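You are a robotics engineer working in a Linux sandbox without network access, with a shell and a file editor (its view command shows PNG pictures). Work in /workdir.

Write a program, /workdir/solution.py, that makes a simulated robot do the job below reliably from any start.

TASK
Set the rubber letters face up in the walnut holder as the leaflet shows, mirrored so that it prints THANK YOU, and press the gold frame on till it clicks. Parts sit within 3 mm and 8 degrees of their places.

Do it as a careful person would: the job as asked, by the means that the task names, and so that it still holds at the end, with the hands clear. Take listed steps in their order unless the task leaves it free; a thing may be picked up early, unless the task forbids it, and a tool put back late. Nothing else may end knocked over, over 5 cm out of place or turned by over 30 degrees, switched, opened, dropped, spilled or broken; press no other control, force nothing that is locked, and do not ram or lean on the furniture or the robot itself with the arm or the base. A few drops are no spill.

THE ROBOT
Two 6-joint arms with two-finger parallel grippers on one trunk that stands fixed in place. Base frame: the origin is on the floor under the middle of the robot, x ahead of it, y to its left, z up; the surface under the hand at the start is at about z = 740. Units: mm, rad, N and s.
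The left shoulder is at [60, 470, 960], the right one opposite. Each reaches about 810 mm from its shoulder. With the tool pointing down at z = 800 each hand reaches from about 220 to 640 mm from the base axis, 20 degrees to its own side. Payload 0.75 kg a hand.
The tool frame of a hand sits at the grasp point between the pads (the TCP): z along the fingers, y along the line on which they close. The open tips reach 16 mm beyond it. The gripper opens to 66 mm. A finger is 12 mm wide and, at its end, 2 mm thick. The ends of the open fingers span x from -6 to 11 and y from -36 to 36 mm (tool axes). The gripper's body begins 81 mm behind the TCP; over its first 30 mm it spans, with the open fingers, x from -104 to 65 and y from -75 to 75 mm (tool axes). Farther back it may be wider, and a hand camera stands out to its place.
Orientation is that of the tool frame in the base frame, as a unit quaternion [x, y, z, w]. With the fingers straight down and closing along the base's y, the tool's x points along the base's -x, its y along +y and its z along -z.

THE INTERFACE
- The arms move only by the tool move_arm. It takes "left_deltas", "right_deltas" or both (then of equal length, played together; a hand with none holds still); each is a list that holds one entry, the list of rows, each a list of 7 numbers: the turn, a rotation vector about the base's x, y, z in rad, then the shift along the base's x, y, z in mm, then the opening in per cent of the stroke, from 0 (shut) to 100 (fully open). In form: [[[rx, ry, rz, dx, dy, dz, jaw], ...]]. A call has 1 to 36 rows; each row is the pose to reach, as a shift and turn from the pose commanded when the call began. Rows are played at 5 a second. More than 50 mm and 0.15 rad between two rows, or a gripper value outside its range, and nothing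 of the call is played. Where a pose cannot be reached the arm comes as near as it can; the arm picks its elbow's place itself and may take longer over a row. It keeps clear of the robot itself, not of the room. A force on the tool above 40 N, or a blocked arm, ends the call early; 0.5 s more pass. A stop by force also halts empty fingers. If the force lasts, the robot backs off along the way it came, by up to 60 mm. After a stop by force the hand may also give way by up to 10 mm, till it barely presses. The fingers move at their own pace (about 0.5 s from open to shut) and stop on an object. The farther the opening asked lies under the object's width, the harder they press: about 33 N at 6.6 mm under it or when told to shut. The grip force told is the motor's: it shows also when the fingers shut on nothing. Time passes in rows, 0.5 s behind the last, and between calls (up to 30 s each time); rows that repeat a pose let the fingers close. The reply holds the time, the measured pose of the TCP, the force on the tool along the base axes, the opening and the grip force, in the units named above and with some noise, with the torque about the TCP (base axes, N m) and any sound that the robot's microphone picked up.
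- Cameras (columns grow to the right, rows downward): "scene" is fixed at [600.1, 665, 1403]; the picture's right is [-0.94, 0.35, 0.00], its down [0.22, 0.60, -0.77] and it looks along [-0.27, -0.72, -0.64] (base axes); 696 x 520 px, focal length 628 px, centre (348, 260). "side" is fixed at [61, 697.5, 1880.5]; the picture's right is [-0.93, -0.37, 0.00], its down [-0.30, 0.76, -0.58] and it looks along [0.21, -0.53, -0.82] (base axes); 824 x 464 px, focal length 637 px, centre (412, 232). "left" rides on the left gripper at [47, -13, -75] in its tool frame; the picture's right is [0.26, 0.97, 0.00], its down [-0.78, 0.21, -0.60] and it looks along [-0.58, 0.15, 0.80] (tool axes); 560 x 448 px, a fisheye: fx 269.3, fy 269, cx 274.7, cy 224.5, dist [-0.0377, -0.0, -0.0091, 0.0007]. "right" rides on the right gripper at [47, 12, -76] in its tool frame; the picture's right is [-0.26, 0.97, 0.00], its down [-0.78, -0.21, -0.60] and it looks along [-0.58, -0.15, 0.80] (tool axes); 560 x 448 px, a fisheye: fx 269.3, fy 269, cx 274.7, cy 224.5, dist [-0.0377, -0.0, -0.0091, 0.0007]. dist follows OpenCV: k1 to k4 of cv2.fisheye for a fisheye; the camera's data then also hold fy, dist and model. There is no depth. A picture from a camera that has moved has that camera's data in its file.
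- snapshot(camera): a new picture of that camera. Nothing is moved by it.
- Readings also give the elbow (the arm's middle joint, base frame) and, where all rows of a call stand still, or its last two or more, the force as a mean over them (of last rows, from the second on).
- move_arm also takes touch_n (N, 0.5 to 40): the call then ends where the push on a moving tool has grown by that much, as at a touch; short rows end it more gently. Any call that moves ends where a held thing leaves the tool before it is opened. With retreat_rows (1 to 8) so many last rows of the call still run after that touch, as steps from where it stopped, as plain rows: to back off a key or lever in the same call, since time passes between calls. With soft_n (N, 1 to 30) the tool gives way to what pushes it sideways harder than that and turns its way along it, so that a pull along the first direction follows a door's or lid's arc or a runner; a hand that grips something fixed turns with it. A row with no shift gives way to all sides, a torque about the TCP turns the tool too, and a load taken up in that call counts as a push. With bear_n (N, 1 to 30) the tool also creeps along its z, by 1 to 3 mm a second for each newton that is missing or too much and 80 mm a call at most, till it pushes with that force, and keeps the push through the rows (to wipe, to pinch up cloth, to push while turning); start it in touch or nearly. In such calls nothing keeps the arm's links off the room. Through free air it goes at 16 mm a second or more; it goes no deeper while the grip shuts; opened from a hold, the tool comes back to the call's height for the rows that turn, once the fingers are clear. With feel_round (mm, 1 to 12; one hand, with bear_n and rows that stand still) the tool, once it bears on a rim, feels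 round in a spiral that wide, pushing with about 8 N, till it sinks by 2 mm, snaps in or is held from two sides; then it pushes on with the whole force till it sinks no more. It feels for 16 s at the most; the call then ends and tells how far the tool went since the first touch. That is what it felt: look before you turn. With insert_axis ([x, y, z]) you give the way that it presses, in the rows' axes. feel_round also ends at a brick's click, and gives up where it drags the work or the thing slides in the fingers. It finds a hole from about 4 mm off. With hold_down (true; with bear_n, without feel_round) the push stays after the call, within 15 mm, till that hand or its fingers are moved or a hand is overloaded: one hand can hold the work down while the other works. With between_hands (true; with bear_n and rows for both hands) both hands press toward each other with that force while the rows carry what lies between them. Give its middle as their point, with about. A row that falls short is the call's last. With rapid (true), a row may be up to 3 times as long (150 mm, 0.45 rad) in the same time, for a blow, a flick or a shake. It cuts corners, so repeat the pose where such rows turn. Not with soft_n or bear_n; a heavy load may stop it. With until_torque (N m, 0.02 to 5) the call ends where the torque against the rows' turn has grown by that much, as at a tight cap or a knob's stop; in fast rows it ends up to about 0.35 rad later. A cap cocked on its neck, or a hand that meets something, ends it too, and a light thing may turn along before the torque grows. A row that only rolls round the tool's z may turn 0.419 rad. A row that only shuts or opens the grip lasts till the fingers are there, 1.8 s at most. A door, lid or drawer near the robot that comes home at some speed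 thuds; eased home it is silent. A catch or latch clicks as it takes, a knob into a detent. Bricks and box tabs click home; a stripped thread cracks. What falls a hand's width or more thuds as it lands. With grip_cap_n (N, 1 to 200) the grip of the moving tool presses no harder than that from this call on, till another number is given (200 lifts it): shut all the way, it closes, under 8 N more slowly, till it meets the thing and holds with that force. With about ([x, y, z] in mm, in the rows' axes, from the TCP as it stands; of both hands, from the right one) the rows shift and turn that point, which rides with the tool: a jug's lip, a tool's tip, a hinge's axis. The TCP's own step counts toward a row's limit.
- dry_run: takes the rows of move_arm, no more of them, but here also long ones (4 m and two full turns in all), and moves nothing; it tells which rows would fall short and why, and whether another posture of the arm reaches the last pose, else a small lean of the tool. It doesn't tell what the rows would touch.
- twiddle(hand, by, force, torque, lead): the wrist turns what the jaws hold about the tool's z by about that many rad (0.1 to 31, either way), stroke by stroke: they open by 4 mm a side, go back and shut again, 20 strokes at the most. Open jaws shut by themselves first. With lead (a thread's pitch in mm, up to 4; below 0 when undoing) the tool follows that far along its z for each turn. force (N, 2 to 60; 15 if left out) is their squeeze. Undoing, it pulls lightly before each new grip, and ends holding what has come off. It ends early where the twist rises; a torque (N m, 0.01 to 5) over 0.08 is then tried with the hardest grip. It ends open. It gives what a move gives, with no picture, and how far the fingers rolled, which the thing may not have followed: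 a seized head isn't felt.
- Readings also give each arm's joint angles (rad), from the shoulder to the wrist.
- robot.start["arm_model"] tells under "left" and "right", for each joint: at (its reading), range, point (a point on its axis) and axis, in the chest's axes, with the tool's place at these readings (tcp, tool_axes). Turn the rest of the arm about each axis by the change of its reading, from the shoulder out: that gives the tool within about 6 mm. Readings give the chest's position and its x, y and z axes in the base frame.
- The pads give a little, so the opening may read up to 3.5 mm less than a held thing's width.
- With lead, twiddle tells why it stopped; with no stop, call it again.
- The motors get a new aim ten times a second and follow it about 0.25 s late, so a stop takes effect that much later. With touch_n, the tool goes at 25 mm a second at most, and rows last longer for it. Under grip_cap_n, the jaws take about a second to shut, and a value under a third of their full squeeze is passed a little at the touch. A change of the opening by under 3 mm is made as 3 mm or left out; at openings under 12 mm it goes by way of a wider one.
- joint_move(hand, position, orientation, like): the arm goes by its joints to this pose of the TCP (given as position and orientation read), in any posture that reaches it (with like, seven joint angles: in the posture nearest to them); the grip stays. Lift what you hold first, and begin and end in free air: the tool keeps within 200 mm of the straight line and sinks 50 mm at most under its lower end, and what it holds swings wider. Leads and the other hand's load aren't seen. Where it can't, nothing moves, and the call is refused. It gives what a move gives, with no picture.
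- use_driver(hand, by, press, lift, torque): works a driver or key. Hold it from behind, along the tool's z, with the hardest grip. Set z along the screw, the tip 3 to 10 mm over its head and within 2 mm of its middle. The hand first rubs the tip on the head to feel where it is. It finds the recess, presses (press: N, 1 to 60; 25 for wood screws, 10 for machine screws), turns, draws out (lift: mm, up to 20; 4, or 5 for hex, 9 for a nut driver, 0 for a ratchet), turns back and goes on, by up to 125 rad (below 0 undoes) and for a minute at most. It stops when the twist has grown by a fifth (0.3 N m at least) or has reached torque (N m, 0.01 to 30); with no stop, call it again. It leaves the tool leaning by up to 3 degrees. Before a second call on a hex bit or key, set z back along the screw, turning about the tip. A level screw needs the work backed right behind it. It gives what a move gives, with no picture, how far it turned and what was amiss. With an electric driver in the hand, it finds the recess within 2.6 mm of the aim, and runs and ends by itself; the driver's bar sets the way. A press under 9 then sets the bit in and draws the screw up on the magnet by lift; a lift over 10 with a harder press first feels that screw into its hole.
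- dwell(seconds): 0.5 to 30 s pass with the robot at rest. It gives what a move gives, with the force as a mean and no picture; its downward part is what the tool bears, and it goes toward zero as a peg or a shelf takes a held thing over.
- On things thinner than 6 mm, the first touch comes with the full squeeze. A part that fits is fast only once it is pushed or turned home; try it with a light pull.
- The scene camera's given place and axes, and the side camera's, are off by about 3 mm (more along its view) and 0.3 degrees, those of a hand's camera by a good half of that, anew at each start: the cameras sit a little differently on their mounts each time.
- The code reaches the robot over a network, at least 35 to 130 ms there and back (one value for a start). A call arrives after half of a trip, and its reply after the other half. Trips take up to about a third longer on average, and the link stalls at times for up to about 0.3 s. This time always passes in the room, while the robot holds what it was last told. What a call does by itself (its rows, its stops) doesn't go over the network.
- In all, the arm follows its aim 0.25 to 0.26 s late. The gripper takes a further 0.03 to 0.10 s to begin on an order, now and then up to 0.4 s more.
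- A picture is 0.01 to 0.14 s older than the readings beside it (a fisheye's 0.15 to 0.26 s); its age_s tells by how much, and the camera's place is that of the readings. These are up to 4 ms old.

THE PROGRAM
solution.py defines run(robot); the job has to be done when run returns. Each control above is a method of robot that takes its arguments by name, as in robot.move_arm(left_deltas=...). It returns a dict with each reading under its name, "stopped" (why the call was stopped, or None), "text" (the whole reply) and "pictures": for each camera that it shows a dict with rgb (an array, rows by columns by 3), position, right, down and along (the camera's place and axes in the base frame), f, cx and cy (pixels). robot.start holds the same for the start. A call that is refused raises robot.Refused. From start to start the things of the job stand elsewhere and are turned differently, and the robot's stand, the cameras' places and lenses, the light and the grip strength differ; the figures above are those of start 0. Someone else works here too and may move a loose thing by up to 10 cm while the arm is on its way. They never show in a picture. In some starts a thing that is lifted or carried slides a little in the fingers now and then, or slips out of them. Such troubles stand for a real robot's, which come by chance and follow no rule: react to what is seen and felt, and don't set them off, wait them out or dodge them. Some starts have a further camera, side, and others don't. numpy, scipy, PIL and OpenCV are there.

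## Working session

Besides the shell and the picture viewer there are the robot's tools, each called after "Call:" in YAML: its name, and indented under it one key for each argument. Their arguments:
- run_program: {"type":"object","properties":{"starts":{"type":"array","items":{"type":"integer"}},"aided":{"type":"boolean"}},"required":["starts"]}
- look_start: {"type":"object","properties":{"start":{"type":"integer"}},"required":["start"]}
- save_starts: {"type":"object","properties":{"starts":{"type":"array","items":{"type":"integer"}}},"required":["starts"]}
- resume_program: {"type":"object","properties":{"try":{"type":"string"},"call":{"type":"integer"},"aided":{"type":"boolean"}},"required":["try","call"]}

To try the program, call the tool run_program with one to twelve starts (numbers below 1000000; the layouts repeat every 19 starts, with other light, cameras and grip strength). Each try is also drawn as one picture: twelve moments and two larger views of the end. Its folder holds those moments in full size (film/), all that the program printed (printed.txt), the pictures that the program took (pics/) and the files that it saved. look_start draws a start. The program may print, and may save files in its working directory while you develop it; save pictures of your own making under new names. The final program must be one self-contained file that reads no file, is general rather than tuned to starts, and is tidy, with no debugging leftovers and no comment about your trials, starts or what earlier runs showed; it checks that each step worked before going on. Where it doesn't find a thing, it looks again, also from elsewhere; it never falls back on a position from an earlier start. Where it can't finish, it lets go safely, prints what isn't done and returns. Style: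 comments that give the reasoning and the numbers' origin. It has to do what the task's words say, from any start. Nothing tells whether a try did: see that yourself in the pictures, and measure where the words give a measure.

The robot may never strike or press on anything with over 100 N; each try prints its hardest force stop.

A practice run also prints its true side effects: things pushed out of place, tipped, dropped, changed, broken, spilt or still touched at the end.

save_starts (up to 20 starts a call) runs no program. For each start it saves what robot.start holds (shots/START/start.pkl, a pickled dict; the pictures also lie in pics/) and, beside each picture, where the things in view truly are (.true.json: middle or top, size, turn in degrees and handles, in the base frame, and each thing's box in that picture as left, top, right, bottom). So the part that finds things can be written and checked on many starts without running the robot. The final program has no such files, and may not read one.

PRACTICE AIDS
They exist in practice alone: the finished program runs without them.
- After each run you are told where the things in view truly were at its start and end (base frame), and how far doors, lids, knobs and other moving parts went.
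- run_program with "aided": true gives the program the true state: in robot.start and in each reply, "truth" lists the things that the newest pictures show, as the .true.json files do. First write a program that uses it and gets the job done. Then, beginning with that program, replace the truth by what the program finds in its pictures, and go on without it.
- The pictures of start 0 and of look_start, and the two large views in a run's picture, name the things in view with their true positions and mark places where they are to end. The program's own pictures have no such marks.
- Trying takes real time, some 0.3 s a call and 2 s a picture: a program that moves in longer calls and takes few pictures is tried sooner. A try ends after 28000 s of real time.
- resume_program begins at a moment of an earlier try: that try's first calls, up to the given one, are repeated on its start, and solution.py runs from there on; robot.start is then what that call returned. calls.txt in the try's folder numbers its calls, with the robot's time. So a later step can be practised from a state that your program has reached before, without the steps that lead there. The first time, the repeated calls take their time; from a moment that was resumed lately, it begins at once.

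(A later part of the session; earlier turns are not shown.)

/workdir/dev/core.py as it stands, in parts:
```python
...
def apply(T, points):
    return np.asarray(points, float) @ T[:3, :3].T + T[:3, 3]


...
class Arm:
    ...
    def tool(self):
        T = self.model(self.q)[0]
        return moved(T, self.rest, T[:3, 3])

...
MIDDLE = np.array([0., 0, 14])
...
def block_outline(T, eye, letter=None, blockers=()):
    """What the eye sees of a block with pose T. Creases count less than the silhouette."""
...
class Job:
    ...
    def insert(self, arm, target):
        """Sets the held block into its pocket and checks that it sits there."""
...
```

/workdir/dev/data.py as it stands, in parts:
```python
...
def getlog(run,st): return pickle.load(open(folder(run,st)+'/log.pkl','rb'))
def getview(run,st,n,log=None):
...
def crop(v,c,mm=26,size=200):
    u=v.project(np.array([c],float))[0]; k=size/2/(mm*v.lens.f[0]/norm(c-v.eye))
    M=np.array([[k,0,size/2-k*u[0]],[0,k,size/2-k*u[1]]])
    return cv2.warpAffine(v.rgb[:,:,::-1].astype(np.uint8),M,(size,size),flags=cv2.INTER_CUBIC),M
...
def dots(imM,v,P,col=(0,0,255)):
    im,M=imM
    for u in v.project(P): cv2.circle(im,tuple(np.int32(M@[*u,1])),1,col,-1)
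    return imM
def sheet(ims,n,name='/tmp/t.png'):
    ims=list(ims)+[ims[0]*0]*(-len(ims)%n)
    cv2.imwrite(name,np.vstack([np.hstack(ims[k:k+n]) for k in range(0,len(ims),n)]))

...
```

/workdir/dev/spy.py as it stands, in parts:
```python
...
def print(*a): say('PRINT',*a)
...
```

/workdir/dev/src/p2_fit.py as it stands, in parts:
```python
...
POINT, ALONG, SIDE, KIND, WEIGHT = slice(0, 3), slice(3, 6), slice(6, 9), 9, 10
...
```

Call:
run_program:
  starts: [224,225,226,227,228,229,230,231,232,233,234,235]
  aided: true

```text
start 224: the program ran to its end; ended at 491 s after 277 calls; force stops 0; side effects: none; picture: runs/031_start224/film.png
truly, at the start (base frame, mm): letter t block middle [392.0, 234.0, 764.0], turned 169.0 degrees; letter h block middle [360.0, -94.0, 764.0], turned -74.0 degrees; letter a block middle [509.0, -228.0, 764.0], turned 96.0 degrees; letter n block middle [312.0, 132.0, 764.0], turned -161.0 degrees; letter k block middle [518.0, -110.0, 764.0], turned 82.0 degrees; maple leaf block middle [316.0, -34.0, 764.0], turned -164.0 degrees; letter y block middle [363.0, 182.0, 764.0], turned -44.0 degrees; letter o block middle [401.0, -133.0, 764.0], turned -128.0 degrees; letter u block middle [313.0, 172.0, 764.0], turned -76.0 degrees; gold retaining frame middle [505.0, 35.0, 757.0], turned -90.0 degrees; walnut stamp holder middle [420.0, 35.0, 765.0], turned -90.0 degrees; letter stamp board middle [420.0, 35.0, 749.0], turned -90.0 degrees
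truly, at the end (base frame, mm): letter t block middle [420.0, -57.0, 782.0], turned -90.0 degrees; letter h block middle [420.0, -34.0, 782.0], turned -90.0 degrees; letter a block middle [420.0, -12.0, 782.0], turned -90.0 degrees; letter n block middle [420.0, 11.0, 782.0], turned -90.0 degrees; letter k block middle [420.0, 34.0, 782.0], turned -90.0 degrees; maple leaf block middle [420.0, 57.0, 782.0], turned -90.0 degrees; letter y block middle [420.0, 80.0, 782.0], turned -90.0 degrees; letter o block middle [420.0, 104.0, 782.0], turned -90.0 degrees; letter u block middle [420.0, 126.0, 782.0], turned -90.0 degrees; gold retaining frame middle [420.0, 35.0, 780.0], turned -90.0 degrees; leaf-stamped t-shirt middle [448.0, -406.0, 770.0], its own corners (two of the hem, then the upper outer ends) [[467.0, -358.0, 742.0], [462.0, -423.0, 741.0], [465.0, -490.0, 741.0], [409.0, -344.0, 741.0]], the middle of its top edge [437.0, -459.0, 767.0], 21% lying open; folded yellow t-shirt middle [410.0, -711.0, 750.0], turned -91.0 degrees; walnut stamp holder middle [420.0, 35.0, 765.0], turned -90.0 degrees; letter stamp board middle [420.0, 35.0, 749.0], turned -90.0 degrees

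start 225: the program ran to its end; ended at 961 s after 470 calls; force stops 0; side effects: none; picture: runs/031_start225/film.png
truly, at the start (base frame, mm): letter t block middle [439.0, 287.0, 749.0], turned 87.0 degrees; letter h block middle [552.0, -314.0, 749.0], turned 128.0 degrees; letter a block middle [324.0, -137.0, 749.0], turned 113.0 degrees; letter n block middle [366.0, 116.0, 764.0], turned 57.0 degrees; letter k block middle [579.0, -155.0, 764.0], turned -129.0 degrees; maple leaf block middle [512.0, 193.0, 764.0], turned 54.0 degrees; letter y block middle [410.0, -24.0, 764.0], turned 89.0 degrees; letter o block middle [389.0, -173.0, 764.0], turned -165.0 degrees; letter u block middle [353.0, 73.0, 764.0], turned -4.0 degrees; gold retaining frame middle [560.0, 14.0, 757.0], turned 84.0 degrees; walnut stamp holder middle [470.0, -15.0, 765.0], turned -90.0 degrees; letter stamp board middle [470.0, -15.0, 749.0], turned -90.0 degrees; leaflet middle [717.0, 60.0, 873.0], turned -92.0 degrees
truly, at the end (base frame, mm): letter t block middle [469.0, -107.0, 782.0], turned -90.0 degrees; letter h block middle [469.0, -84.0, 782.0], turned -90.0 degrees; letter a block middle [469.0, -61.0, 782.0], turned -90.0 degrees; letter n block middle [469.0, -38.0, 782.0], turned 90.0 degrees; letter k block middle [469.0, -14.0, 782.0], turned -90.0 degrees; maple leaf block middle [470.0, 8.0, 782.0], turned -90.0 degrees; letter y block middle [470.0, 31.0, 782.0], turned -90.0 degrees; letter o block middle [469.0, 54.0, 782.0], turned -90.0 degrees; letter u block middle [469.0, 77.0, 782.0], turned -90.0 degrees; gold retaining frame middle [470.0, -15.0, 780.0], turned 90.0 degrees; leaf-stamped t-shirt middle [498.0,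 -456.0, 770.0], its own corners (two of the hem, then the upper outer ends) [[517.0, -408.0, 742.0], [512.0, -473.0, 741.0], [515.0, -540.0, 741.0], [459.0, -394.0, 741.0]], the middle of its top edge [487.0, -509.0, 767.0], 21% lying open

start 226: the program ran to its end; ended at 664 s after 344 calls; force stops 0; side effects: none; picture: runs/031_start226/film.png
truly, at the start (base frame, mm): letter t block middle [352.0, 248.0, 764.0], turned 31.0 degrees; letter h block middle [517.0, -158.0, 764.0], turned -105.0 degrees; letter a block middle [553.0, -298.0, 759.0], turned 32.0 degrees; letter n block middle [326.0, 82.0, 749.0], turned -174.0 degrees; letter k block middle [579.0, -250.0, 764.0], turned -99.0 degrees; maple leaf block middle [588.0, 222.0, 764.0], turned 141.0 degrees; letter y block middle [387.0, 170.0, 764.0], turned 110.0 degrees; letter o block middle [371.0, -151.0, 764.0], turned -39.0 degrees; letter u block middle [539.0, 193.0, 764.0], turned 85.0 degrees; gold retaining frame middle [555.0, -15.0, 757.0], turned -90.0 degrees; walnut stamp holder middle [470.0, -15.0, 765.0], turned -90.0 degrees; letter stamp board middle [470.0, -15.0, 749.0], turned -90.0 degrees
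truly, at the end (base frame, mm): letter t block middle [470.0, -107.0, 782.0], turned -90.0 degrees; letter h block middle [470.0, -84.0, 782.0], turned -90.0 degrees; letter a block middle [470.0, -61.0, 782.0], turned -90.0 degrees; letter n block middle [470.0, -38.0, 782.0], turned 90.0 degrees; letter k block middle [470.0, -15.0, 782.0], turned -90.0 degrees; maple leaf block middle [470.0, 8.0, 782.0], turned -90.0 degrees; letter y block middle [470.0, 31.0, 782.0], turned -90.0 degrees; letter o block middle [470.0, 54.0, 782.0], turned 91.0 degrees; letter u block middle [470.0, 77.0, 782.0], turned -90.0 degrees; gold retaining frame middle [470.0, -15.0, 780.0], turned -90.0 degrees; leaf-stamped t-shirt middle [498.0, -456.0, 770.0], its own corners (two of the hem, then the upper outer ends) [[517.0, -408.0, 742.0], [512.0, -473.0, 741.0], [515.0, -540.0, 741.0], [459.0, -394.0, 741.0]], the middle of its top edge [487.0, -509.0, 767.0], 21% lying open

start 227: the program ran to its end; ended at 918 s after 479 calls; force stops 0; side effects: none; picture: runs/031_start227/film.png
truly, at the start (base frame, mm): letter t block middle [372.0, 80.0, 764.0], turned 81.0 degrees; letter h block middle [356.0, -233.0, 764.0], turned 155.0 degrees; letter a block middle [316.0, -316.0, 749.0], turned 146.0 degrees; letter n block middle [469.0, 90.0, 764.0], turned -174.0 degrees; letter k block middle [575.0, -339.0, 764.0], turned 42.0 degrees; maple leaf block middle [581.0, 106.0, 764.0], turned 3.0 degrees; letter y block middle [448.0, 38.0, 764.0], turned 85.0 degrees; letter o block middle [454.0, -317.0, 764.0], turned 146.0 degrees; letter u block middle [384.0, 132.0, 764.0], turned -141.0 degrees; gold retaining frame middle [555.0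, -115.0, 757.0], turned -90.0 degrees; walnut stamp holder middle [470.0, -115.0, 765.0], turned -90.0 degrees; letter stamp board middle [470.0, -115.0, 749.0], turned -90.0 degrees; leaf-stamped t-shirt middle [498.0, -556.0, 770.0], its own corners (two of the hem, then the upper outer ends) [[517.0, -508.0, 742.0], [512.0, -573.0, 741.0], [515.0, -640.0, 741.0], [459.0, -494.0, 741.0]], the middle of its top edge [487.0, -609.0, 767.0], 21% lying open; leaflet middle [735.0, -171.0, 873.0], turned -82.0 degrees
truly, at the end (base frame, mm): letter t block middle [470.0, -208.0, 782.0], turned -90.0 degrees; letter h block middle [470.0, -185.0, 782.0], turned -89.0 degrees; letter a block middle [470.0, -162.0, 782.0], turned -90.0 degrees; letter n block middle [470.0, -138.0, 782.0], turned -90.0 degrees; letter k block middle [470.0, -116.0, 782.0], turned -90.0 degrees; maple leaf block middle [469.0, -93.0, 782.0], turned -90.0 degrees; letter y block middle [470.0, -70.0, 782.0], turned -90.0 degrees; letter o block middle [470.0, -47.0, 782.0], turned -90.0 degrees; letter u block middle [470.0, -24.0, 782.0], turned -91.0 degrees; gold retaining frame middle [470.0, -116.0, 780.0], turned -90.0 degrees; leaf-stamped t-shirt middle [498.0, -556.0, 770.0], its own corners (two of the hem, then the upper outer ends) [[517.0, -508.0, 742.0], [512.0, -573.0, 741.0], [515.0, -640.0, 741.0], [459.0, -494.0, 741.0]], the middle of its top edge [487.0, -609.0, 767.0], 21% lying open; walnut stamp holder middle [470.0, -116.0, 765.0], turned -90.0 degrees; letter stamp board middle [470.0, -115.0, 749.0], turned -90.0 degrees

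start 228: the program ran to its end; ended at 860 s after 429 calls; force stops 0; side effects: none; picture: runs/031_start228/film.png
truly, at the start (base frame, mm): letter t block middle [561.0, 209.0, 749.0], turned -174.0 degrees; letter h block middle [457.0, -151.0, 764.0], turned -112.0 degrees; letter a block middle [268.0, -237.0, 749.0], turned -151.0 degrees; letter n block middle [303.0, 148.0, 764.0], turned -114.0 degrees; letter k block middle [380.0, -219.0, 764.0], turned -53.0 degrees; maple leaf block middle [308.0, 304.0, 764.0], turned 88.0 degrees; letter y block middle [361.0, 82.0, 764.0], turned -126.0 degrees; letter o block middle [380.0, -179.0, 764.0], turned 87.0 degrees; letter u block middle [492.0, 214.0, 764.0], turned 97.0 degrees; gold retaining frame middle [505.0, 35.0, 757.0], turned -90.0 degrees; walnut stamp holder middle [420.0, 35.0, 765.0], turned -90.0 degrees; letter stamp board middle [420.0, 35.0, 749.0], turned -90.0 degrees; leaflet middle [697.0, 111.0, 873.0], turned -88.0 degrees
truly, at the end (base frame, mm): letter t block middle [420.0, -58.0, 782.0], turned -90.0 degrees; letter h block middle [420.0, -35.0, 782.0], turned -90.0 degrees; letter a block middle [420.0, -12.0, 782.0], turned -90.0 degrees; letter n block middle [420.0, 11.0, 782.0], turned 90.0 degrees; letter k block middle [420.0, 34.0, 782.0], turned -90.0 degrees; maple leaf block middle [420.0, 57.0, 782.0], turned -90.0 degrees; letter y block middle [420.0, 80.0, 782.0], turned -90.0 degrees; letter o block middle [420.0, 103.0, 782.0], turned -90.0 degrees; letter u block middle [420.0, 126.0, 782.0], turned -90.0 degrees; gold retaining frame middle [420.0, 34.0, 780.0], turned -90.0 degrees; leaf-stamped t-shirt middle [448.0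, -406.0, 770.0], its own corners (two of the hem, then the upper outer ends) [[467.0, -358.0, 742.0], [462.0, -423.0, 741.0], [465.0, -490.0, 741.0], [409.0, -344.0, 741.0]], the middle of its top edge [437.0, -459.0, 767.0], 21% lying open; folded yellow t-shirt middle [410.0, -711.0, 750.0], turned -91.0 degrees; walnut stamp holder middle [420.0, 34.0, 765.0], turned -90.0 degrees

start 229: the program ran to its end; ended at 611 s after 314 calls; force stops 0; side effects: none; picture: runs/031_start229/film.png
truly, at the start (base frame, mm): letter t block middle [270.0, 161.0, 749.0], turned 48.0 degrees; letter h block middle [526.0, -220.0, 764.0], turned 146.0 degrees; letter a block middle [362.0, -334.0, 764.0], turned -99.0 degrees; letter n block middle [371.0, -76.0, 764.0], turned 154.0 degrees; letter k block middle [515.0, -321.0, 764.0], turned 84.0 degrees; maple leaf block middle [301.0, -19.0, 764.0], turned 56.0 degrees; letter y block middle [397.0, 100.0, 764.0], turned 75.0 degrees; letter o block middle [373.0, -232.0, 764.0], turned -118.0 degrees; letter u block middle [566.0, 162.0, 749.0], turned 63.0 degrees; gold retaining frame middle [505.0, -65.0, 757.0], turned -90.0 degrees; walnut stamp holder middle [420.0, -65.0, 765.0], turned -90.0 degrees; letter stamp board middle [420.0, -65.0, 749.0], turned -90.0 degrees; leaf-stamped t-shirt middle [448.0, -506.0, 770.0], its own corners (two of the hem, then the upper outer ends) [[467.0, -458.0, 742.0], [462.0, -523.0, 741.0], [465.0, -590.0, 741.0], [409.0, -444.0, 741.0]], the middle of its top edge [437.0, -559.0, 767.0], 21% lying open; leaflet middle [688.0, -104.0, 873.0], turned -91.0 degrees
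truly, at the end (base frame, mm): letter t block middle [419.0, -157.0, 782.0], turned -90.0 degrees; letter h block middle [419.0, -135.0, 782.0], turned -90.0 degrees; letter a block middle [419.0, -111.0, 782.0], turned -90.0 degrees; letter n block middle [419.0, -89.0, 782.0], turned -90.0 degrees; letter k block middle [419.0, -66.0, 782.0], turned -90.0 degrees; maple leaf block middle [419.0, -42.0, 782.0], turned -90.0 degrees; letter y block middle [419.0, -19.0, 782.0], turned -90.0 degrees; letter o block middle [419.0, 3.0, 782.0], turned 90.0 degrees; letter u block middle [419.0, 27.0, 782.0], turned -90.0 degrees; gold retaining frame middle [420.0, -65.0, 780.0], turned -90.0 degrees; leaf-stamped t-shirt middle [448.0, -506.0, 770.0], its own corners (two of the hem, then the upper outer ends) [[467.0, -458.0, 742.0], [462.0, -523.0, 741.0], [465.0, -590.0, 741.0], [409.0, -444.0, 741.0]], the middle of its top edge [437.0, -559.0, 767.0], 21% lying open; walnut stamp holder middle [420.0, -65.0, 765.0], turned -90.0 degrees; letter stamp board middle [420.0, -65.0, 749.0], turned -90.0 degrees
truly, parts that move: door lever turns from 0 (shut) to 40 (open) degrees: -0 at the start, -0 to -0 on the way, -0 at the end

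start 230: the program ran to its end; ended at 606 s after 314 calls; force stops 0; side effects: none; picture: runs/031_start230/film.png
truly, at the start (base frame, mm): letter t block middle [287.0, 121.0, 759.0], turned 120.0 degrees; letter h block middle [467.0, -343.0, 764.0], turned -115.0 degrees; letter a block middle [427.0, -363.0, 764.0], turned 26.0 degrees; letter n block middle [478.0, 25.0, 764.0], turned 91.0 degrees; letter k block middle [452.0, -285.0, 764.0], turned -154.0 degrees; maple leaf block middle [328.0, -206.0, 764.0], turned 50.0 degrees; letter y block middle [401.0, 64.0, 764.0], turned 75.0 degrees; letter o block middle [278.0, -277.0, 749.0], turned 110.0 degrees; letter u block middle [357.0, 112.0, 764.0], turned 70.0 degrees; gold retaining frame middle [505.0, -115.0, 757.0], turned -90.0 degrees; walnut stamp holder middle [420.0, -115.0, 765.0], turned -90.0 degrees; letter stamp board middle [420.0, -115.0, 749.0], turned -90.0 degrees; leaflet middle [669.0, -90.0, 873.0], turned -93.0 degrees; leaf-stamped t-shirt middle [448.0, -556.0, 770.0], its own corners (two of the hem, then the upper outer ends) [[467.0, -508.0, 742.0], [462.0, -573.0, 741.0], [465.0, -640.0, 741.0], [409.0, -494.0, 741.0]], the middle of its top edge [437.0, -609.0, 767.0], 21% lying open
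truly, at the end (base frame, mm): letter t block middle [420.0, -207.0, 782.0], turned -90.0 degrees; letter h block middle [420.0, -184.0, 782.0], turned -90.0 degrees; letter a block middle [420.0, -161.0, 782.0], turned -90.0 degrees; letter n block middle [420.0, -138.0, 782.0], turned -90.0 degrees; letter k block middle [420.0, -115.0, 782.0], turned -90.0 degrees; maple leaf block middle [421.0, -92.0, 782.0], turned -90.0 degrees; letter y block middle [420.0, -68.0, 782.0], turned -90.0 degrees; letter o block middle [420.0, -46.0, 782.0], turned -90.0 degrees; letter u block middle [420.0, -23.0, 782.0], turned -90.0 degrees; gold retaining frame middle [420.0, -114.0, 780.0], turned -90.0 degrees; leaf-stamped t-shirt middle [448.0, -556.0, 770.0], its own corners (two of the hem, then the upper outer ends) [[467.0, -508.0, 742.0], [462.0, -573.0, 741.0], [465.0, -640.0, 741.0], [409.0, -494.0, 741.0]], the middle of its top edge [437.0, -609.0, 767.0], 21% lying open; walnut stamp holder middle [420.0, -114.0, 765.0], turned -90.0 degrees; letter stamp board middle [420.0, -115.0, 749.0], turned -90.0 degrees

start 231: the program ran to its end; ended at 722 s after 345 calls; force stops 0; side effects: none; picture: runs/031_start231/film.png
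truly, at the start (base frame, mm): letter t block middle [520.0, 286.0, 764.0], turned 140.0 degrees; letter h block middle [480.0, -273.0, 752.0], turned 166.0 degrees; letter a block middle [318.0, -119.0, 764.0], turned 55.0 degrees; letter n block middle [301.0, -1.0, 764.0], turned -123.0 degrees; letter k block middle [432.0, -145.0, 764.0], turned -9.0 degrees; maple leaf block middle [278.0, 238.0, 749.0], turned -30.0 degrees; letter y block middle [337.0, 158.0, 764.0], turned -94.0 degrees; letter o block middle [414.0, -214.0, 764.0], turned 136.0 degrees; letter u block middle [345.0, 230.0, 764.0], turned 122.0 degrees; gold retaining frame middle [505.0, 35.0, 757.0], turned -90.0 degrees; walnut stamp holder middle [420.0, 35.0, 765.0], turned -90.0 degrees; letter stamp board middle [420.0, 35.0, 749.0], turned -90.0 degrees; leaflet middle [684.0, -1.0, 873.0], turned -93.0 degrees; leaf-stamped t-shirt middle [448.0, -406.0, 770.0], its own corners (two of the hem, then the upper outer ends) [[467.0, -358.0, 742.0], [462.0, -423.0, 741.0], [465.0, -490.0, 741.0], [409.0, -344.0, 741.0]], the middle of its top edge [437.0, -459.0, 767.0], 21% lying open
truly, at the end (base frame, mm): letter t block middle [419.0, -57.0, 782.0], turned -90.0 degrees; letter h block middle [419.0, -34.0, 782.0], turned -90.0 degrees; letter a block middle [419.0, -11.0, 782.0], turned -90.0 degrees; letter n block middle [419.0, 11.0, 782.0], turned -90.0 degrees; letter k block middle [419.0, 34.0, 782.0], turned -90.0 degrees; maple leaf block middle [419.0, 57.0, 782.0], turned -90.0 degrees; letter y block middle [419.0, 80.0, 782.0], turned -90.0 degrees; letter o block middle [419.0, 103.0, 782.0], turned -90.0 degrees; letter u block middle [419.0, 126.0, 782.0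], turned -90.0 degrees; gold retaining frame middle [420.0, 34.0, 780.0], turned -90.0 degrees; leaf-stamped t-shirt middle [448.0, -406.0, 770.0], its own corners (two of the hem, then the upper outer ends) [[467.0, -358.0, 742.0], [462.0, -423.0, 741.0], [465.0, -490.0, 741.0], [409.0, -344.0, 741.0]], the middle of its top edge [437.0, -459.0, 767.0], 21% lying open; folded yellow t-shirt middle [410.0, -711.0, 750.0], turned -91.0 degrees; walnut stamp holder middle [420.0, 34.0, 765.0], turned -90.0 degrees

start 232: the program ran to its end; ended at 663 s after 333 calls; force stops 0; side effects: none; picture: runs/031_start232/film.png
truly, at the start (base frame, mm): letter t block middle [307.0, 117.0, 764.0], turned 6.0 degrees; letter h block middle [302.0, -304.0, 764.0], turned -46.0 degrees; letter a block middle [427.0, -232.0, 764.0], turned -34.0 degrees; letter n block middle [309.0, 232.0, 749.0], turned -50.0 degrees; letter k block middle [398.0, -319.0, 764.0], turned 110.0 degrees; maple leaf block middle [490.0, 94.0, 764.0], turned -30.0 degrees; letter y block middle [400.0, 98.0, 764.0], turned -103.0 degrees; letter o block middle [327.0, -199.0, 764.0], turned -54.0 degrees; letter u block middle [401.0, 202.0, 764.0], turned 152.0 degrees; gold retaining frame middle [505.0, -65.0, 757.0], turned -90.0 degrees; walnut stamp holder middle [420.0, -65.0, 765.0], turned -90.0 degrees; letter stamp board middle [420.0, -65.0, 749.0], turned -90.0 degrees; leaflet middle [662.0, -134.0, 873.0], turned -92.0 degrees
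truly, at the end (base frame, mm): letter t block middle [420.0, -157.0, 782.0], turned -90.0 degrees; letter h block middle [419.0, -134.0, 782.0], turned -90.0 degrees; letter a block middle [419.0, -111.0, 782.0], turned -90.0 degrees; letter n block middle [420.0, -88.0, 782.0], turned 90.0 degrees; letter k block middle [419.0, -65.0, 782.0], turned -90.0 degrees; maple leaf block middle [420.0, -42.0, 782.0], turned -90.0 degrees; letter y block middle [419.0, -19.0, 782.0], turned -90.0 degrees; letter o block middle [420.0, 4.0, 782.0], turned 90.0 degrees; letter u block middle [420.0, 27.0, 782.0], turned -90.0 degrees; gold retaining frame middle [420.0, -65.0, 780.0], turned -90.0 degrees; leaf-stamped t-shirt middle [448.0, -506.0, 770.0], its own corners (two of the hem, then the upper outer ends) [[467.0, -458.0, 742.0], [462.0, -523.0, 741.0], [465.0, -590.0, 741.0], [409.0, -444.0, 741.0]], the middle of its top edge [437.0, -559.0, 767.0], 21% lying open; walnut stamp holder middle [420.0, -65.0, 765.0], turned -90.0 degrees; letter stamp board middle [420.0, -65.0, 749.0], turned -90.0 degrees

start 233: the program ran to its end; ended at 564 s after 313 calls; force stops 0; side effects: none; picture: runs/031_start233/film.png
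truly, at the start (base frame, mm): letter t block middle [536.0, 131.0, 764.0], turned 33.0 degrees; letter h block middle [413.0, -329.0, 764.0], turned -169.0 degrees; letter a block middle [358.0, -370.0, 764.0], turned -43.0 degrees; letter n block middle [479.0, 9.0, 764.0], turned 139.0 degrees; letter k block middle [472.0, -380.0, 764.0], turned 82.0 degrees; maple leaf block middle [440.0, 79.0, 764.0], turned 52.0 degrees; letter y block middle [430.0, 34.0, 764.0], turned -88.0 degrees; letter o block middle [303.0, -253.0, 764.0], turned -17.0 degrees; letter u block middle [261.0, 153.0, 752.0], turned -65.0 degrees; gold retaining frame middle [508.0, -149.0, 757.0], turned 96.0 degrees; walnut stamp holder middle [420.0, -115.0, 765.0], turned -90.0 degrees; letter stamp board middle [420.0, -115.0, 749.0], turned -90.0 degrees; leaf-stamped t-shirt middle [448.0, -556.0, 770.0], its own corners (two of the hem, then the upper outer ends) [[467.0, -508.0, 742.0], [462.0, -573.0, 741.0], [465.0, -640.0, 741.0], [409.0, -494.0, 741.0]], the middle of its top edge [437.0, -609.0, 767.0], 21% lying open; leaflet middle [684.0, -124.0, 873.0], turned -87.0 degrees
truly, at the end (base frame, mm): letter t block middle [420.0, -207.0, 782.0], turned -90.0 degrees; letter h block middle [420.0, -184.0, 782.0], turned -90.0 degrees; letter a block middle [420.0, -161.0, 782.0], turned -90.0 degrees; letter n block middle [420.0, -138.0, 782.0], turned 90.0 degrees; letter k block middle [420.0, -115.0, 782.0], turned -90.0 degrees; maple leaf block middle [420.0, -92.0, 782.0], turned -90.0 degrees; letter y block middle [420.0, -68.0, 782.0], turned -90.0 degrees; letter o block middle [420.0, -45.0, 782.0], turned -90.0 degrees; letter u block middle [420.0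, -22.0, 782.0], turned -90.0 degrees; gold retaining frame middle [420.0, -114.0, 780.0], turned 90.0 degrees; leaf-stamped t-shirt middle [448.0, -556.0, 770.0], its own corners (two of the hem, then the upper outer ends) [[467.0, -508.0, 742.0], [462.0, -573.0, 741.0], [465.0, -640.0, 741.0], [409.0, -494.0, 741.0]], the middle of its top edge [437.0, -609.0, 767.0], 21% lying open; walnut stamp holder middle [420.0, -114.0, 765.0], turned -90.0 degrees; letter stamp board middle [420.0, -115.0, 749.0], turned -90.0 degrees

start 234: the program ran to its end; ended at 548 s after 288 calls; force stops 0; side effects: none; picture: runs/031_start234/film.png
truly, at the start (base frame, mm): letter t block middle [502.0, 301.0, 764.0], turned 166.0 degrees; letter h block middle [314.0, -188.0, 764.0], turned -113.0 degrees; letter a block middle [469.0, -134.0, 764.0], turned 158.0 degrees; letter n block middle [346.0, 8.0, 764.0], turned 74.0 degrees; letter k block middle [318.0, -281.0, 754.0], turned 180.0 degrees; maple leaf block middle [326.0, 298.0, 764.0], turned 61.0 degrees; letter y block middle [351.0, 81.0, 764.0], turned -18.0 degrees; letter o block middle [415.0, -232.0, 764.0], turned -136.0 degrees; letter u block middle [530.0, 257.0, 764.0], turned 7.0 degrees; gold retaining frame middle [505.0, 35.0, 757.0], turned -90.0 degrees; walnut stamp holder middle [420.0, 35.0, 765.0], turned -90.0 degrees; letter stamp board middle [420.0, 35.0, 749.0], turned -90.0 degrees; leaf-stamped t-shirt middle [448.0, -406.0, 770.0], its own corners (two of the hem, then the upper outer ends) [[467.0, -358.0, 742.0], [462.0, -423.0, 741.0], [465.0, -490.0, 741.0], [409.0, -344.0, 741.0]], the middle of its top edge [437.0, -459.0, 767.0], 21% lying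 open; leaflet middle [685.0, -26.0, 873.0], turned -92.0 degrees
truly, at the end (base frame, mm): letter t block middle [420.0, -57.0, 782.0], turned -90.0 degrees; letter h block middle [420.0, -34.0, 782.0], turned -90.0 degrees; letter a block middle [420.0, -11.0, 782.0], turned -90.0 degrees; letter n block middle [420.0, 11.0, 782.0], turned 90.0 degrees; letter k block middle [420.0, 34.0, 782.0], turned -90.0 degrees; maple leaf block middle [420.0, 57.0, 782.0], turned -91.0 degrees; letter y block middle [420.0, 80.0, 782.0], turned -90.0 degrees; letter o block middle [420.0, 103.0, 782.0], turned 90.0 degrees; letter u block middle [420.0, 126.0, 782.0], turned -90.0 degrees; gold retaining frame middle [420.0, 34.0, 780.0], turned -90.0 degrees; leaf-stamped t-shirt middle [448.0, -406.0, 770.0], its own corners (two of the hem, then the upper outer ends) [[467.0, -358.0, 742.0], [462.0, -423.0, 741.0], [465.0, -490.0, 741.0], [409.0, -344.0, 741.0]], the middle of its top edge [437.0, -459.0, 767.0], 21% lying open; folded yellow t-shirt middle [410.0, -711.0, 750.0], turned -91.0 degrees; walnut stamp holder middle [420.0, 34.0, 765.0], turned -90.0 degrees; letter stamp board middle [420.0, 35.0, 749.0], turned -90.0 degrees

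start 235: the program ran to its end; ended at 548 s after 291 calls; force stops 0; side effects: none; picture: runs/031_start235/film.png
truly, at the start (base frame, mm): letter t block middle [486.0, 266.0, 764.0], turned 25.0 degrees; letter h block middle [470.0, -142.0, 764.0], turned -21.0 degrees; letter a block middle [449.0, -271.0, 749.0], turned -149.0 degrees; letter n block middle [332.0, 287.0, 764.0], turned 103.0 degrees; letter k block middle [287.0, -221.0, 764.0], turned 132.0 degrees; maple leaf block middle [269.0, 302.0, 764.0], turned -54.0 degrees; letter y block middle [291.0, 149.0, 764.0], turned -179.0 degrees; letter o block middle [348.0, -170.0, 764.0], turned -154.0 degrees; letter u block middle [407.0, 257.0, 764.0], turned 144.0 degrees; gold retaining frame middle [455.0, 35.0, 757.0], turned -90.0 degrees; walnut stamp holder middle [370.0, 35.0, 765.0], turned -90.0 degrees; letter stamp board middle [370.0, 35.0, 749.0], turned -90.0 degrees; leaflet middle [623.0, -37.0, 873.0], turned -84.0 degrees; leaf-stamped t-shirt middle [398.0, -406.0, 770.0], its own corners (two of the hem, then the upper outer ends) [[417.0, -358.0, 742.0], [412.0, -423.0, 741.0], [415.0, -490.0, 741.0], [359.0, -344.0, 741.0]], the middle of its top edge [387.0, -459.0, 767.0], 21% lying open
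truly, at the end (base frame, mm): letter t block middle [371.0, -57.0, 782.0], turned -90.0 degrees; letter h block middle [371.0, -35.0, 782.0], turned -90.0 degrees; letter a block middle [371.0, -12.0, 782.0], turned -90.0 degrees; letter n block middle [371.0, 12.0, 782.0], turned -90.0 degrees; letter k block middle [371.0, 34.0, 782.0], turned -90.0 degrees; maple leaf block middle [371.0, 58.0, 782.0], turned -90.0 degrees; letter y block middle [371.0, 80.0, 782.0], turned -90.0 degrees; letter o block middle [371.0, 104.0, 782.0], turned 90.0 degrees; letter u block middle [370.0, 126.0, 782.0], turned -90.0 degrees; gold retaining frame middle [370.0, 34.0, 780.0], turned -90.0 degrees; leaf-stamped t-shirt middle [398.0, -406.0, 770.0], its own corners (two of the hem, then the upper outer ends) [[417.0, -358.0, 742.0], [412.0, -423.0, 741.0], [415.0, -490.0, 741.0], [359.0, -344.0, 741.0]], the middle of its top edge [387.0, -459.0, 767.0], 21% lying open; folded yellow t-shirt middle [360.0, -711.0, 750.0], turned -91.0 degrees; walnut stamp holder middle [370.0, 34.0, 765.0], turned -90.0 degrees; letter stamp board middle [370.0, 35.0, 749.0], turned -90.0 degrees
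```

```bash
cd /workdir/runs; for s in $(seq 224 235); do echo "== $s $(grep -c 'NOT PLACED' 031_start$s/out.txt) unplaced; hooks $(( $(grep -c 'frame h' 031_start$s/out.txt)/2 )); pushes $(grep -c ' push ' 031_start$s/out.txt)"; grep -h "PRINT.*again\|PRINT.*Not\|feed.*False\|SOUND.*short\|STOPPED\|thud\|holder \[[0-9]" 031_start$s/out.txt | cut -c1-170; done; grep -h "feed" 031_*/out.txt | awk '{print $6,$8}' | sort | uniq -c | tr '\n' ';'
```

```text
== 224 0 unplaced; hooks 2; pushes 1
== 225 1 unplaced; hooks 1; pushes 3
142   feed -1.8 feigned 0.0 False calls 11 at [ 1.7  2.6 13.8] F [1.9 0.3 7.9]
156   feed -1.5 feigned 0.0 False calls 11 at [ 0.9  0.8 13.5] F [ -9.3 -10.2  10.5]
169   feed -0.9 feigned 0.0 False calls 10 at [ 0.1  0.6 12.9] F [-2.4 -3.8 10.6]
183   feed -1.0 feigned 0.0 False calls 11 at [ 0.   0.8 13. ] F [ 1.1 -0.7 10.7]
194   feed -1.7 feigned 0.0 False calls 8 at [ 1.2  2.8 13.7] F [-6.  -6.6  6.7]
208   feed -1.7 feigned 0.0 False calls 11 at [ 0.5  1.2 13.7] F [ 4.2  1.5 11.5]
209 PRINT Looking again: O does not go into its pocket.
== 226 4 unplaced; hooks 1; pushes 1
227   feed 3.3 feigned 0.0 False calls 5 at [ 1.6 -0.9  8.7] F [-3.1  4.3 13.6]
== 227 3 unplaced; hooks 0; pushes 1
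218   feed 5.2 feigned 0.0 False calls 6 at [0.3 0.5 6.8] F [-7.8  8.9  9.5]
232   feed 0.7 feigned 3.0 False calls 11 at [ 0.9 -0.9  8.3] F [-3.5  4.6 10. ]
241   feed 3.1 feigned 1.7 False calls 6 at [ 0.3 -0.2  7.2] F [ 0.8  4.4 13.6]
250   feed 3.6 feigned 2.8 False calls 6 at [-0.3 -0.5  5.6] F [-5.3  9.9 11.8]
264   feed -8.8 feigned 3.0 False calls 11 at [ 2.3 -0.5 17.8] F [ 0.3  4.  16. ]
278   feed -6.4 feigned 0.0 False calls 11 at [ 1.9 -0.8 18.4] F [-4.2  6.8 13.2]
279 PRINT Looking again: U does not go into its pocket.
399    STOPPED stopped in row 9 (right hand): the held thing left the tool; the commanded pose is now the measured one
399 PRINT Looking again: the right arm was stopped (stopped in row 9 (right hand): the held thing left the tool; the commanded pose is now the measured one).
416 PRINT Looking again: no camera shows the board.
434 PRINT Looking again: no camera shows the board.
== 228 0 unplaced; hooks 1; pushes 2
76 PRINT Looking again: the fingers do not get hold of a part.
361    STOPPED stopped in row 5 (left hand): the held thing left the tool; the commanded pose is now the measured one
361 PRINT Looking again: the left arm was stopped (stopped in row 5 (left hand): the held thing left the tool; the commanded pose is now the measured one).
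== 229 1 unplaced; hooks 1; pushes 2
== 230 1 unplaced; hooks 2; pushes 1
187   feed 4.1 feigned 0.0 False calls 6 at [ 2.4 -1.6  7.9] F [-4.8  4.8 12.1]
== 231 0 unplaced; hooks 2; pushes 1
== 232 0 unplaced; hooks 1; pushes 2
121 PRINT Looking again: a block is not where it was.
== 233 2 unplaced; hooks 2; pushes 1
== 234 2 unplaced; hooks 1; pushes 2
== 235 0 unplaced; hooks 1; pushes 3
      1 False 10;      7 False 11;      1 False 5;      4 False 6;      1 False 8;      1 ok 11;     11 ok 3;      4 ok 4;      4 ok 5;     66 ok 6;     16 ok 7;      6 ok 8;
```

```bash
cd /workdir/runs; show(){ awk -v a=$2 -v b=$3 '$1>=a && $1<=b' 031_start$1/out.txt | cut -c1-190; echo; }; show 225 118 260;  show 227 200 480
```

```text
118   feed 12.2 feigned 0.0 ok calls 3 at [-0.   0.6 -0.2] F [ 3.  -3.5  4. ]
121 plan O [ -81. -158.   25.] z[-0.0, -0.0, 1.0] yaw15 0s holds 55 -> right w18 tilts 32 32 cost 2.5 SEAT
127   picked: calls 6 grip [ 1.1  0.  -0.3] [-0. -0.  0.] w 16.8
129   load [ 0.6 -0.1 -2.3] [ 0.5 -6.5 -0.2]
131   load [-0.1  0.   0.1] [ 0.3 -0.2  0.1]
142   feed -1.8 feigned 0.0 False calls 11 at [ 1.7  2.6 13.8] F [1.9 0.3 7.9]
145   load [-0.1 -0.   0.2] [0.2 0.7 0.1]
156   feed -1.5 feigned 0.0 False calls 11 at [ 0.9  0.8 13.5] F [ -9.3 -10.2  10.5]
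159   load [ 0.1  0.  -0.3] [ 0.2 -1.7  0.1]
169   feed -0.9 feigned 0.0 False calls 10 at [ 0.1  0.6 12.9] F [-2.4 -3.8 10.6]
172   load [ 0. -0.  0.] [0.2 0.7 0.2]
183   feed -1.0 feigned 0.0 False calls 11 at [ 0.   0.8 13. ] F [ 1.1 -0.7 10.7]
186   load [ 0.  -0.  -0.1] [ 0.1 -0.5  0.3]
194   feed -1.7 feigned 0.0 False calls 8 at [ 1.2  2.8 13.7] F [-6.  -6.6  6.7]
197   load [-0.  0.  0.] [ 0.4  0.4 -0.1]
208   feed -1.7 feigned 0.0 False calls 11 at [ 0.5  1.2 13.7] F [ 4.2  1.5 11.5]
209 PRINT Looking again: O does not go into its pocket.
237      lying [220, 218, 235] [-142. -127.   11.] 1.37 None [-146. -123.   10.] z[-0.95, 0.33, -0.0] yaw-82
237      lying [235, 237, 222] [-34. 299.  11.] 1.23 None [-31. 303.  10.] z[0.15, 0.99, 0.01] yaw71
237      lying [224, 222, 218] [  83. -301.   11.] 1.24 None [  82. -300.    9.] z[0.04, -1.0, 0.0] yaw-7
237      lying [220, 231, 222] [-91.  -1.  21.] 1.41 O [-87.  -1.  25.] z[0.01, -0.01, 1.0] yaw1
237 scene 21s views 10 seated [3, 4, 5, 6] frame [91.1 28.6  9.6] leaflet [150.9  78.8] doubt [] | U None:[-146. -123.   10.] z[-0.95, 0.33, -0.0] yaw-82 None:[-31. 303.  10.] z[0.15, 0.99, 
237 plan O [-87.  -1.  25.] z[0.01, -0.01, 1.0] yaw1 0s holds 78 -> left w18 tilts 8 8 cost 0.2 SEAT
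242   picked: calls 5 grip [-0.3  0.  -2.5] [ 0. -0. -0.] w 16.8
244   load [-0.5  0.3  0.2] [ 0.   0.4 -0. ]
246   load [-0.1  0.1 -0. ] [ 0.1  0.2 -0.1]
252   feed 11.4 feigned 0.0 ok calls 6 at [-0.5  0.4  0.6] F [-0.6  1.8  4. ]
255 plan U [-117.   88.   25.] z[0.0, 0.0, 1.0] yaw-3 0s holds 61 -> left w18 tilts 0 0 cost 0.1 SEAT
260   picked: calls 5 grip [-0.5  0.  -1.6] [ 0. -0. -0.] w 16.8

202 plan U [-86. 248.  25.] z[-0.01, -0.0, 1.0] yaw-141 0s holds 60 -> left w18 tilts 23 24 cost 1.8 SEAT
208   picked: calls 6 grip [ 0.6 -0.  -1. ] [-0.  -0.1  0. ] w 16.8
210   load [-1.6  0.2  2.3] [-0.1 -9.6  0.3]
212   load [0.  0.1 0.1] [ 0.1 -0.4 -0.1]
218   feed 5.2 feigned 0.0 False calls 6 at [0.3 0.5 6.8] F [-7.8  8.9  9.5]
221   load [ 0.2  0.2 -0.4] [ 0.2 -1.2 -0.3]
232   feed 0.7 feigned 3.0 False calls 11 at [ 0.9 -0.9  8.3] F [-3.5  4.6 10. ]
235   load [-0.1  0.5  0.1] [-0.3  0.8  0.3]
241   feed 3.1 feigned 1.7 False calls 6 at [ 0.3 -0.2  7.2] F [ 0.8  4.4 13.6]
244   load [-0.4  0.5  1.1] [-0.1 -3.2 -0.2]
250   feed 3.6 feigned 2.8 False calls 6 at [-0.3 -0.5  5.6] F [-5.3  9.9 11.8]
253   load [ 0.4  0.1 -0.6] [ 0.1 -0.8 -0.3]
264   feed -8.8 feigned 3.0 False calls 11 at [ 2.3 -0.5 17.8] F [ 0.3  4.  16. ]
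267   load [ 0.2  0.  -0.6] [-0.1 -1.   0. ]
278   feed -6.4 feigned 0.0 False calls 11 at [ 1.9 -0.8 18.4] F [-4.2  6.8 13.2]
279 PRINT Looking again: U does not go into its pocket.
294      look left placed 4.3
307      lying [307, 299] [-154. -205.   11.] 1.34 None [-154. -202.    9.] z[-0.99, -0.15, 0.0] yaw-130
307 scene 7s views 10 seated [0, 1, 3, 4, 5, 6, 7] frame [85.1  0.5 10.5] leaflet [170.4 -68.8] doubt [] | U None:[-154. -202.    9.] z[-0.99, -0.15, 0.0] yaw-130
307 plan U [-79. 102.  24.] z[-0.01, 0.0, 1.0] yaw4 0s holds 71 -> left w18 tilts 24 24 cost 2.1 SEAT
316   picked: calls 9 grip [ 1.9 -0.  -0.5] [-0.   0.1 -0. ] w 16.8
319   load [ 0.1  0.2 -0.7] [ 0.5  0.5 -0.4]
321   load [ 0.1  0.1 -0. ] [ 0.2  0.5 -0.3]
327   feed 10.8 feigned 0.0 ok calls 6 at [-1.3  0.   1.2] F [-2.2  2.9  5.8]
338      lying [333, 338, 336] [-154.4 -201.9    9.2] 1.28 None [-154. -202.   10.] z[-0.99, -0.14, -0.0] yaw-59
338 plan None [-154. -202.   10.] z[-0.99, -0.14, -0.0] yaw-59 1s holds 9 -> right w24 tilts 9 9 cost 2.2 [-92.  80.  19.] z[-0.87, 0.5, 0.0] yaw150
340      look right NOT PLACED 0.0
343      shut on 22.8
343   picked: calls 5 grip [-2.4  0.  -2.2] [-0.  -0.3 -0. ] w 22.8
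345   load [-0.3 -0.5  0.9] [-0.5 -0.6 -0.2]
355      lying [353, 355, 351] [-92.   79.9  19.3] 1.46 None [-93.  80.  19.] z[-0.86, 0.51, 0.0] yaw73
355 plan None [-93.  80.  19.] z[-0.86, 0.51, 0.0] yaw73 1s holds 31 -> right w18 tilts 42 39 cost 2.8 [-92. 100.  25.] z[0.16, 0.0, 0.99] yaw0
360   picked: calls 5 grip [ 0.7 -0.  -0.5] [-0.  0. -0.] w 16.8
362   load [ 1.  -0.1 -1.2] [ 0.2 -3.1 -0.3]
366 plan A [-95. 100.  24.] z[0.01, 0.0, 1.0] yaw0 0s holds 79 -> right w18 tilts 8 8 cost 0.2 SEAT
372   picked: calls 6 grip [ 1.   0.  -0.1] [ 0.  -0.1  0. ] w 16.8
374   load [-0.3 -0.5 -0.2] [0.  1.1 0. ]
376   load [-0.1 -0.1  0.2] [-0.   0.2 -0. ]
382   feed 11.6 feigned 0.0 ok calls 6 at [0.2 0.4 0.4] F [2.9 1.6 7.5]
390 holder [] (array([84.6, -0.2, 10.8]), inf)
396      shut on 49.5
396   picked: calls 6 grip [-0.6 -0.   0. ] [ 0.  -0.1  0. ] w 49.5
398   load [-0.2 -0.3 -0.2] [ 0.2 -0.1 -0. ]
399    STOPPED stopped in row 9 (right hand): the held thing left the tool; the commanded pose is now the measured one
399 PRINT Looking again: the right arm was stopped (stopped in row 9 (right hand): the held thing left the tool; the commanded pose is now the measured one).
405      look right NOT PLACED 0.0
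416 PRINT Looking again: no camera shows the board.
423      look left NOT PLACED 0.0
434 PRINT Looking again: no camera shows the board.
461 scene 3s views 10 seated [0, 1, 2, 3, 4, 5, 6, 7, 8] frame [ 0.6 -0.1 33.2] leaflet [170.4 -68.8] doubt [] | 
469    SOUND heard: snap
469   push 18 [ 0.5  0.8 55.4] [-12.3, -10.7, 7.0]
470 pressed 9
476 holder [] (array([ 0.1,  0.7, 33.7]), np.float64(1.3))
479 PRINT The stamp is set and closed.
479 END cpu 104
```

```bash
cd /workdir/dev && cat > /tmp/a.py <<'EOF'
import sys; sys.path.insert(0,'/workdir/dev')
from data import *
ims=[]
for st,name,letter,ns in ((225,'letter o block','O',(129,131,145,197)),(227,'letter u block','U',(210,212,221,267))):
    log=getlog('031',st)
    for n in ns:
        v=getview('031',st,n,log); T=v.tool@v.G
        t=v.truth[name]; h=v.truth['walnut stamp holder']
        print(st,n,'est',apply(T,MIDDLE),'z',T[:3,2],'true',np.array(t['centre'])-[*h['centre'][:2],740],{k:t[k] for k in t if k in('tilt','foot_top_z','yaw','turn_deg')})
        im=crop(v,apply(T,MIDDLE),30,400); dots(im,v,apply(T,block_outline(T,v.eye,letter)[:,POINT])); ims.append(im[0])
print(t)
sheet(ims,4)
EOF
python3 /tmp/a.py
```

```text
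225 129 est [ 0.94 67.24 75.14] z [0. 0. 1.] true [ 1. 67. 74.] {'yaw': 91.0, 'tilt': 0, 'foot_top_z': [800.0, 829.0]}
225 131 est [ 0.5  69.51 65.22] z [-0.01 -0.    1.  ] true [ 1. 71. 63.] {'yaw': 90.0, 'tilt': 6, 'foot_top_z': [788.0, 818.0]}
225 145 est [-0.3  69.27 63.1 ] z [0. 0. 1.] true [ 0. 71. 61.] {'yaw': 90.0, 'tilt': 6, 'foot_top_z': [786.0, 816.0]}
225 197 est [-0.13 67.71 59.68] z [0. 0. 1.] true [-1. 70. 57.] {'yaw': 90.0, 'tilt': 7, 'foot_top_z': [782.0, 813.0]}
227 210 est [ 2.12 93.45 76.67] z [0. 0. 1.] true [ 2. 93. 76.] {'yaw': -91.0, 'tilt': 1, 'foot_top_z': [802.0, 831.0]}
227 212 est [ 0.2  91.38 62.53] z [ 0.   -0.01  1.  ] true [ 0. 90. 66.] {'yaw': -90.0, 'tilt': 10, 'foot_top_z': [790.0, 822.0]}
227 221 est [ 2.62 92.52 64.27] z [-0.  0.  1.] true [ 3. 90. 67.] {'yaw': -91.0, 'tilt': 11, 'foot_top_z': [791.0, 823.0]}Traceback (most recent call last):
  File "/tmp/a.py", line 7, in <module>
    v=getview('031',st,n,log); T=v.tool@v.G
  File "/workdir/dev/data.py", line 13, in getview
    assert e[2] in f
           ^^^^^^^^^
AssertionError
```

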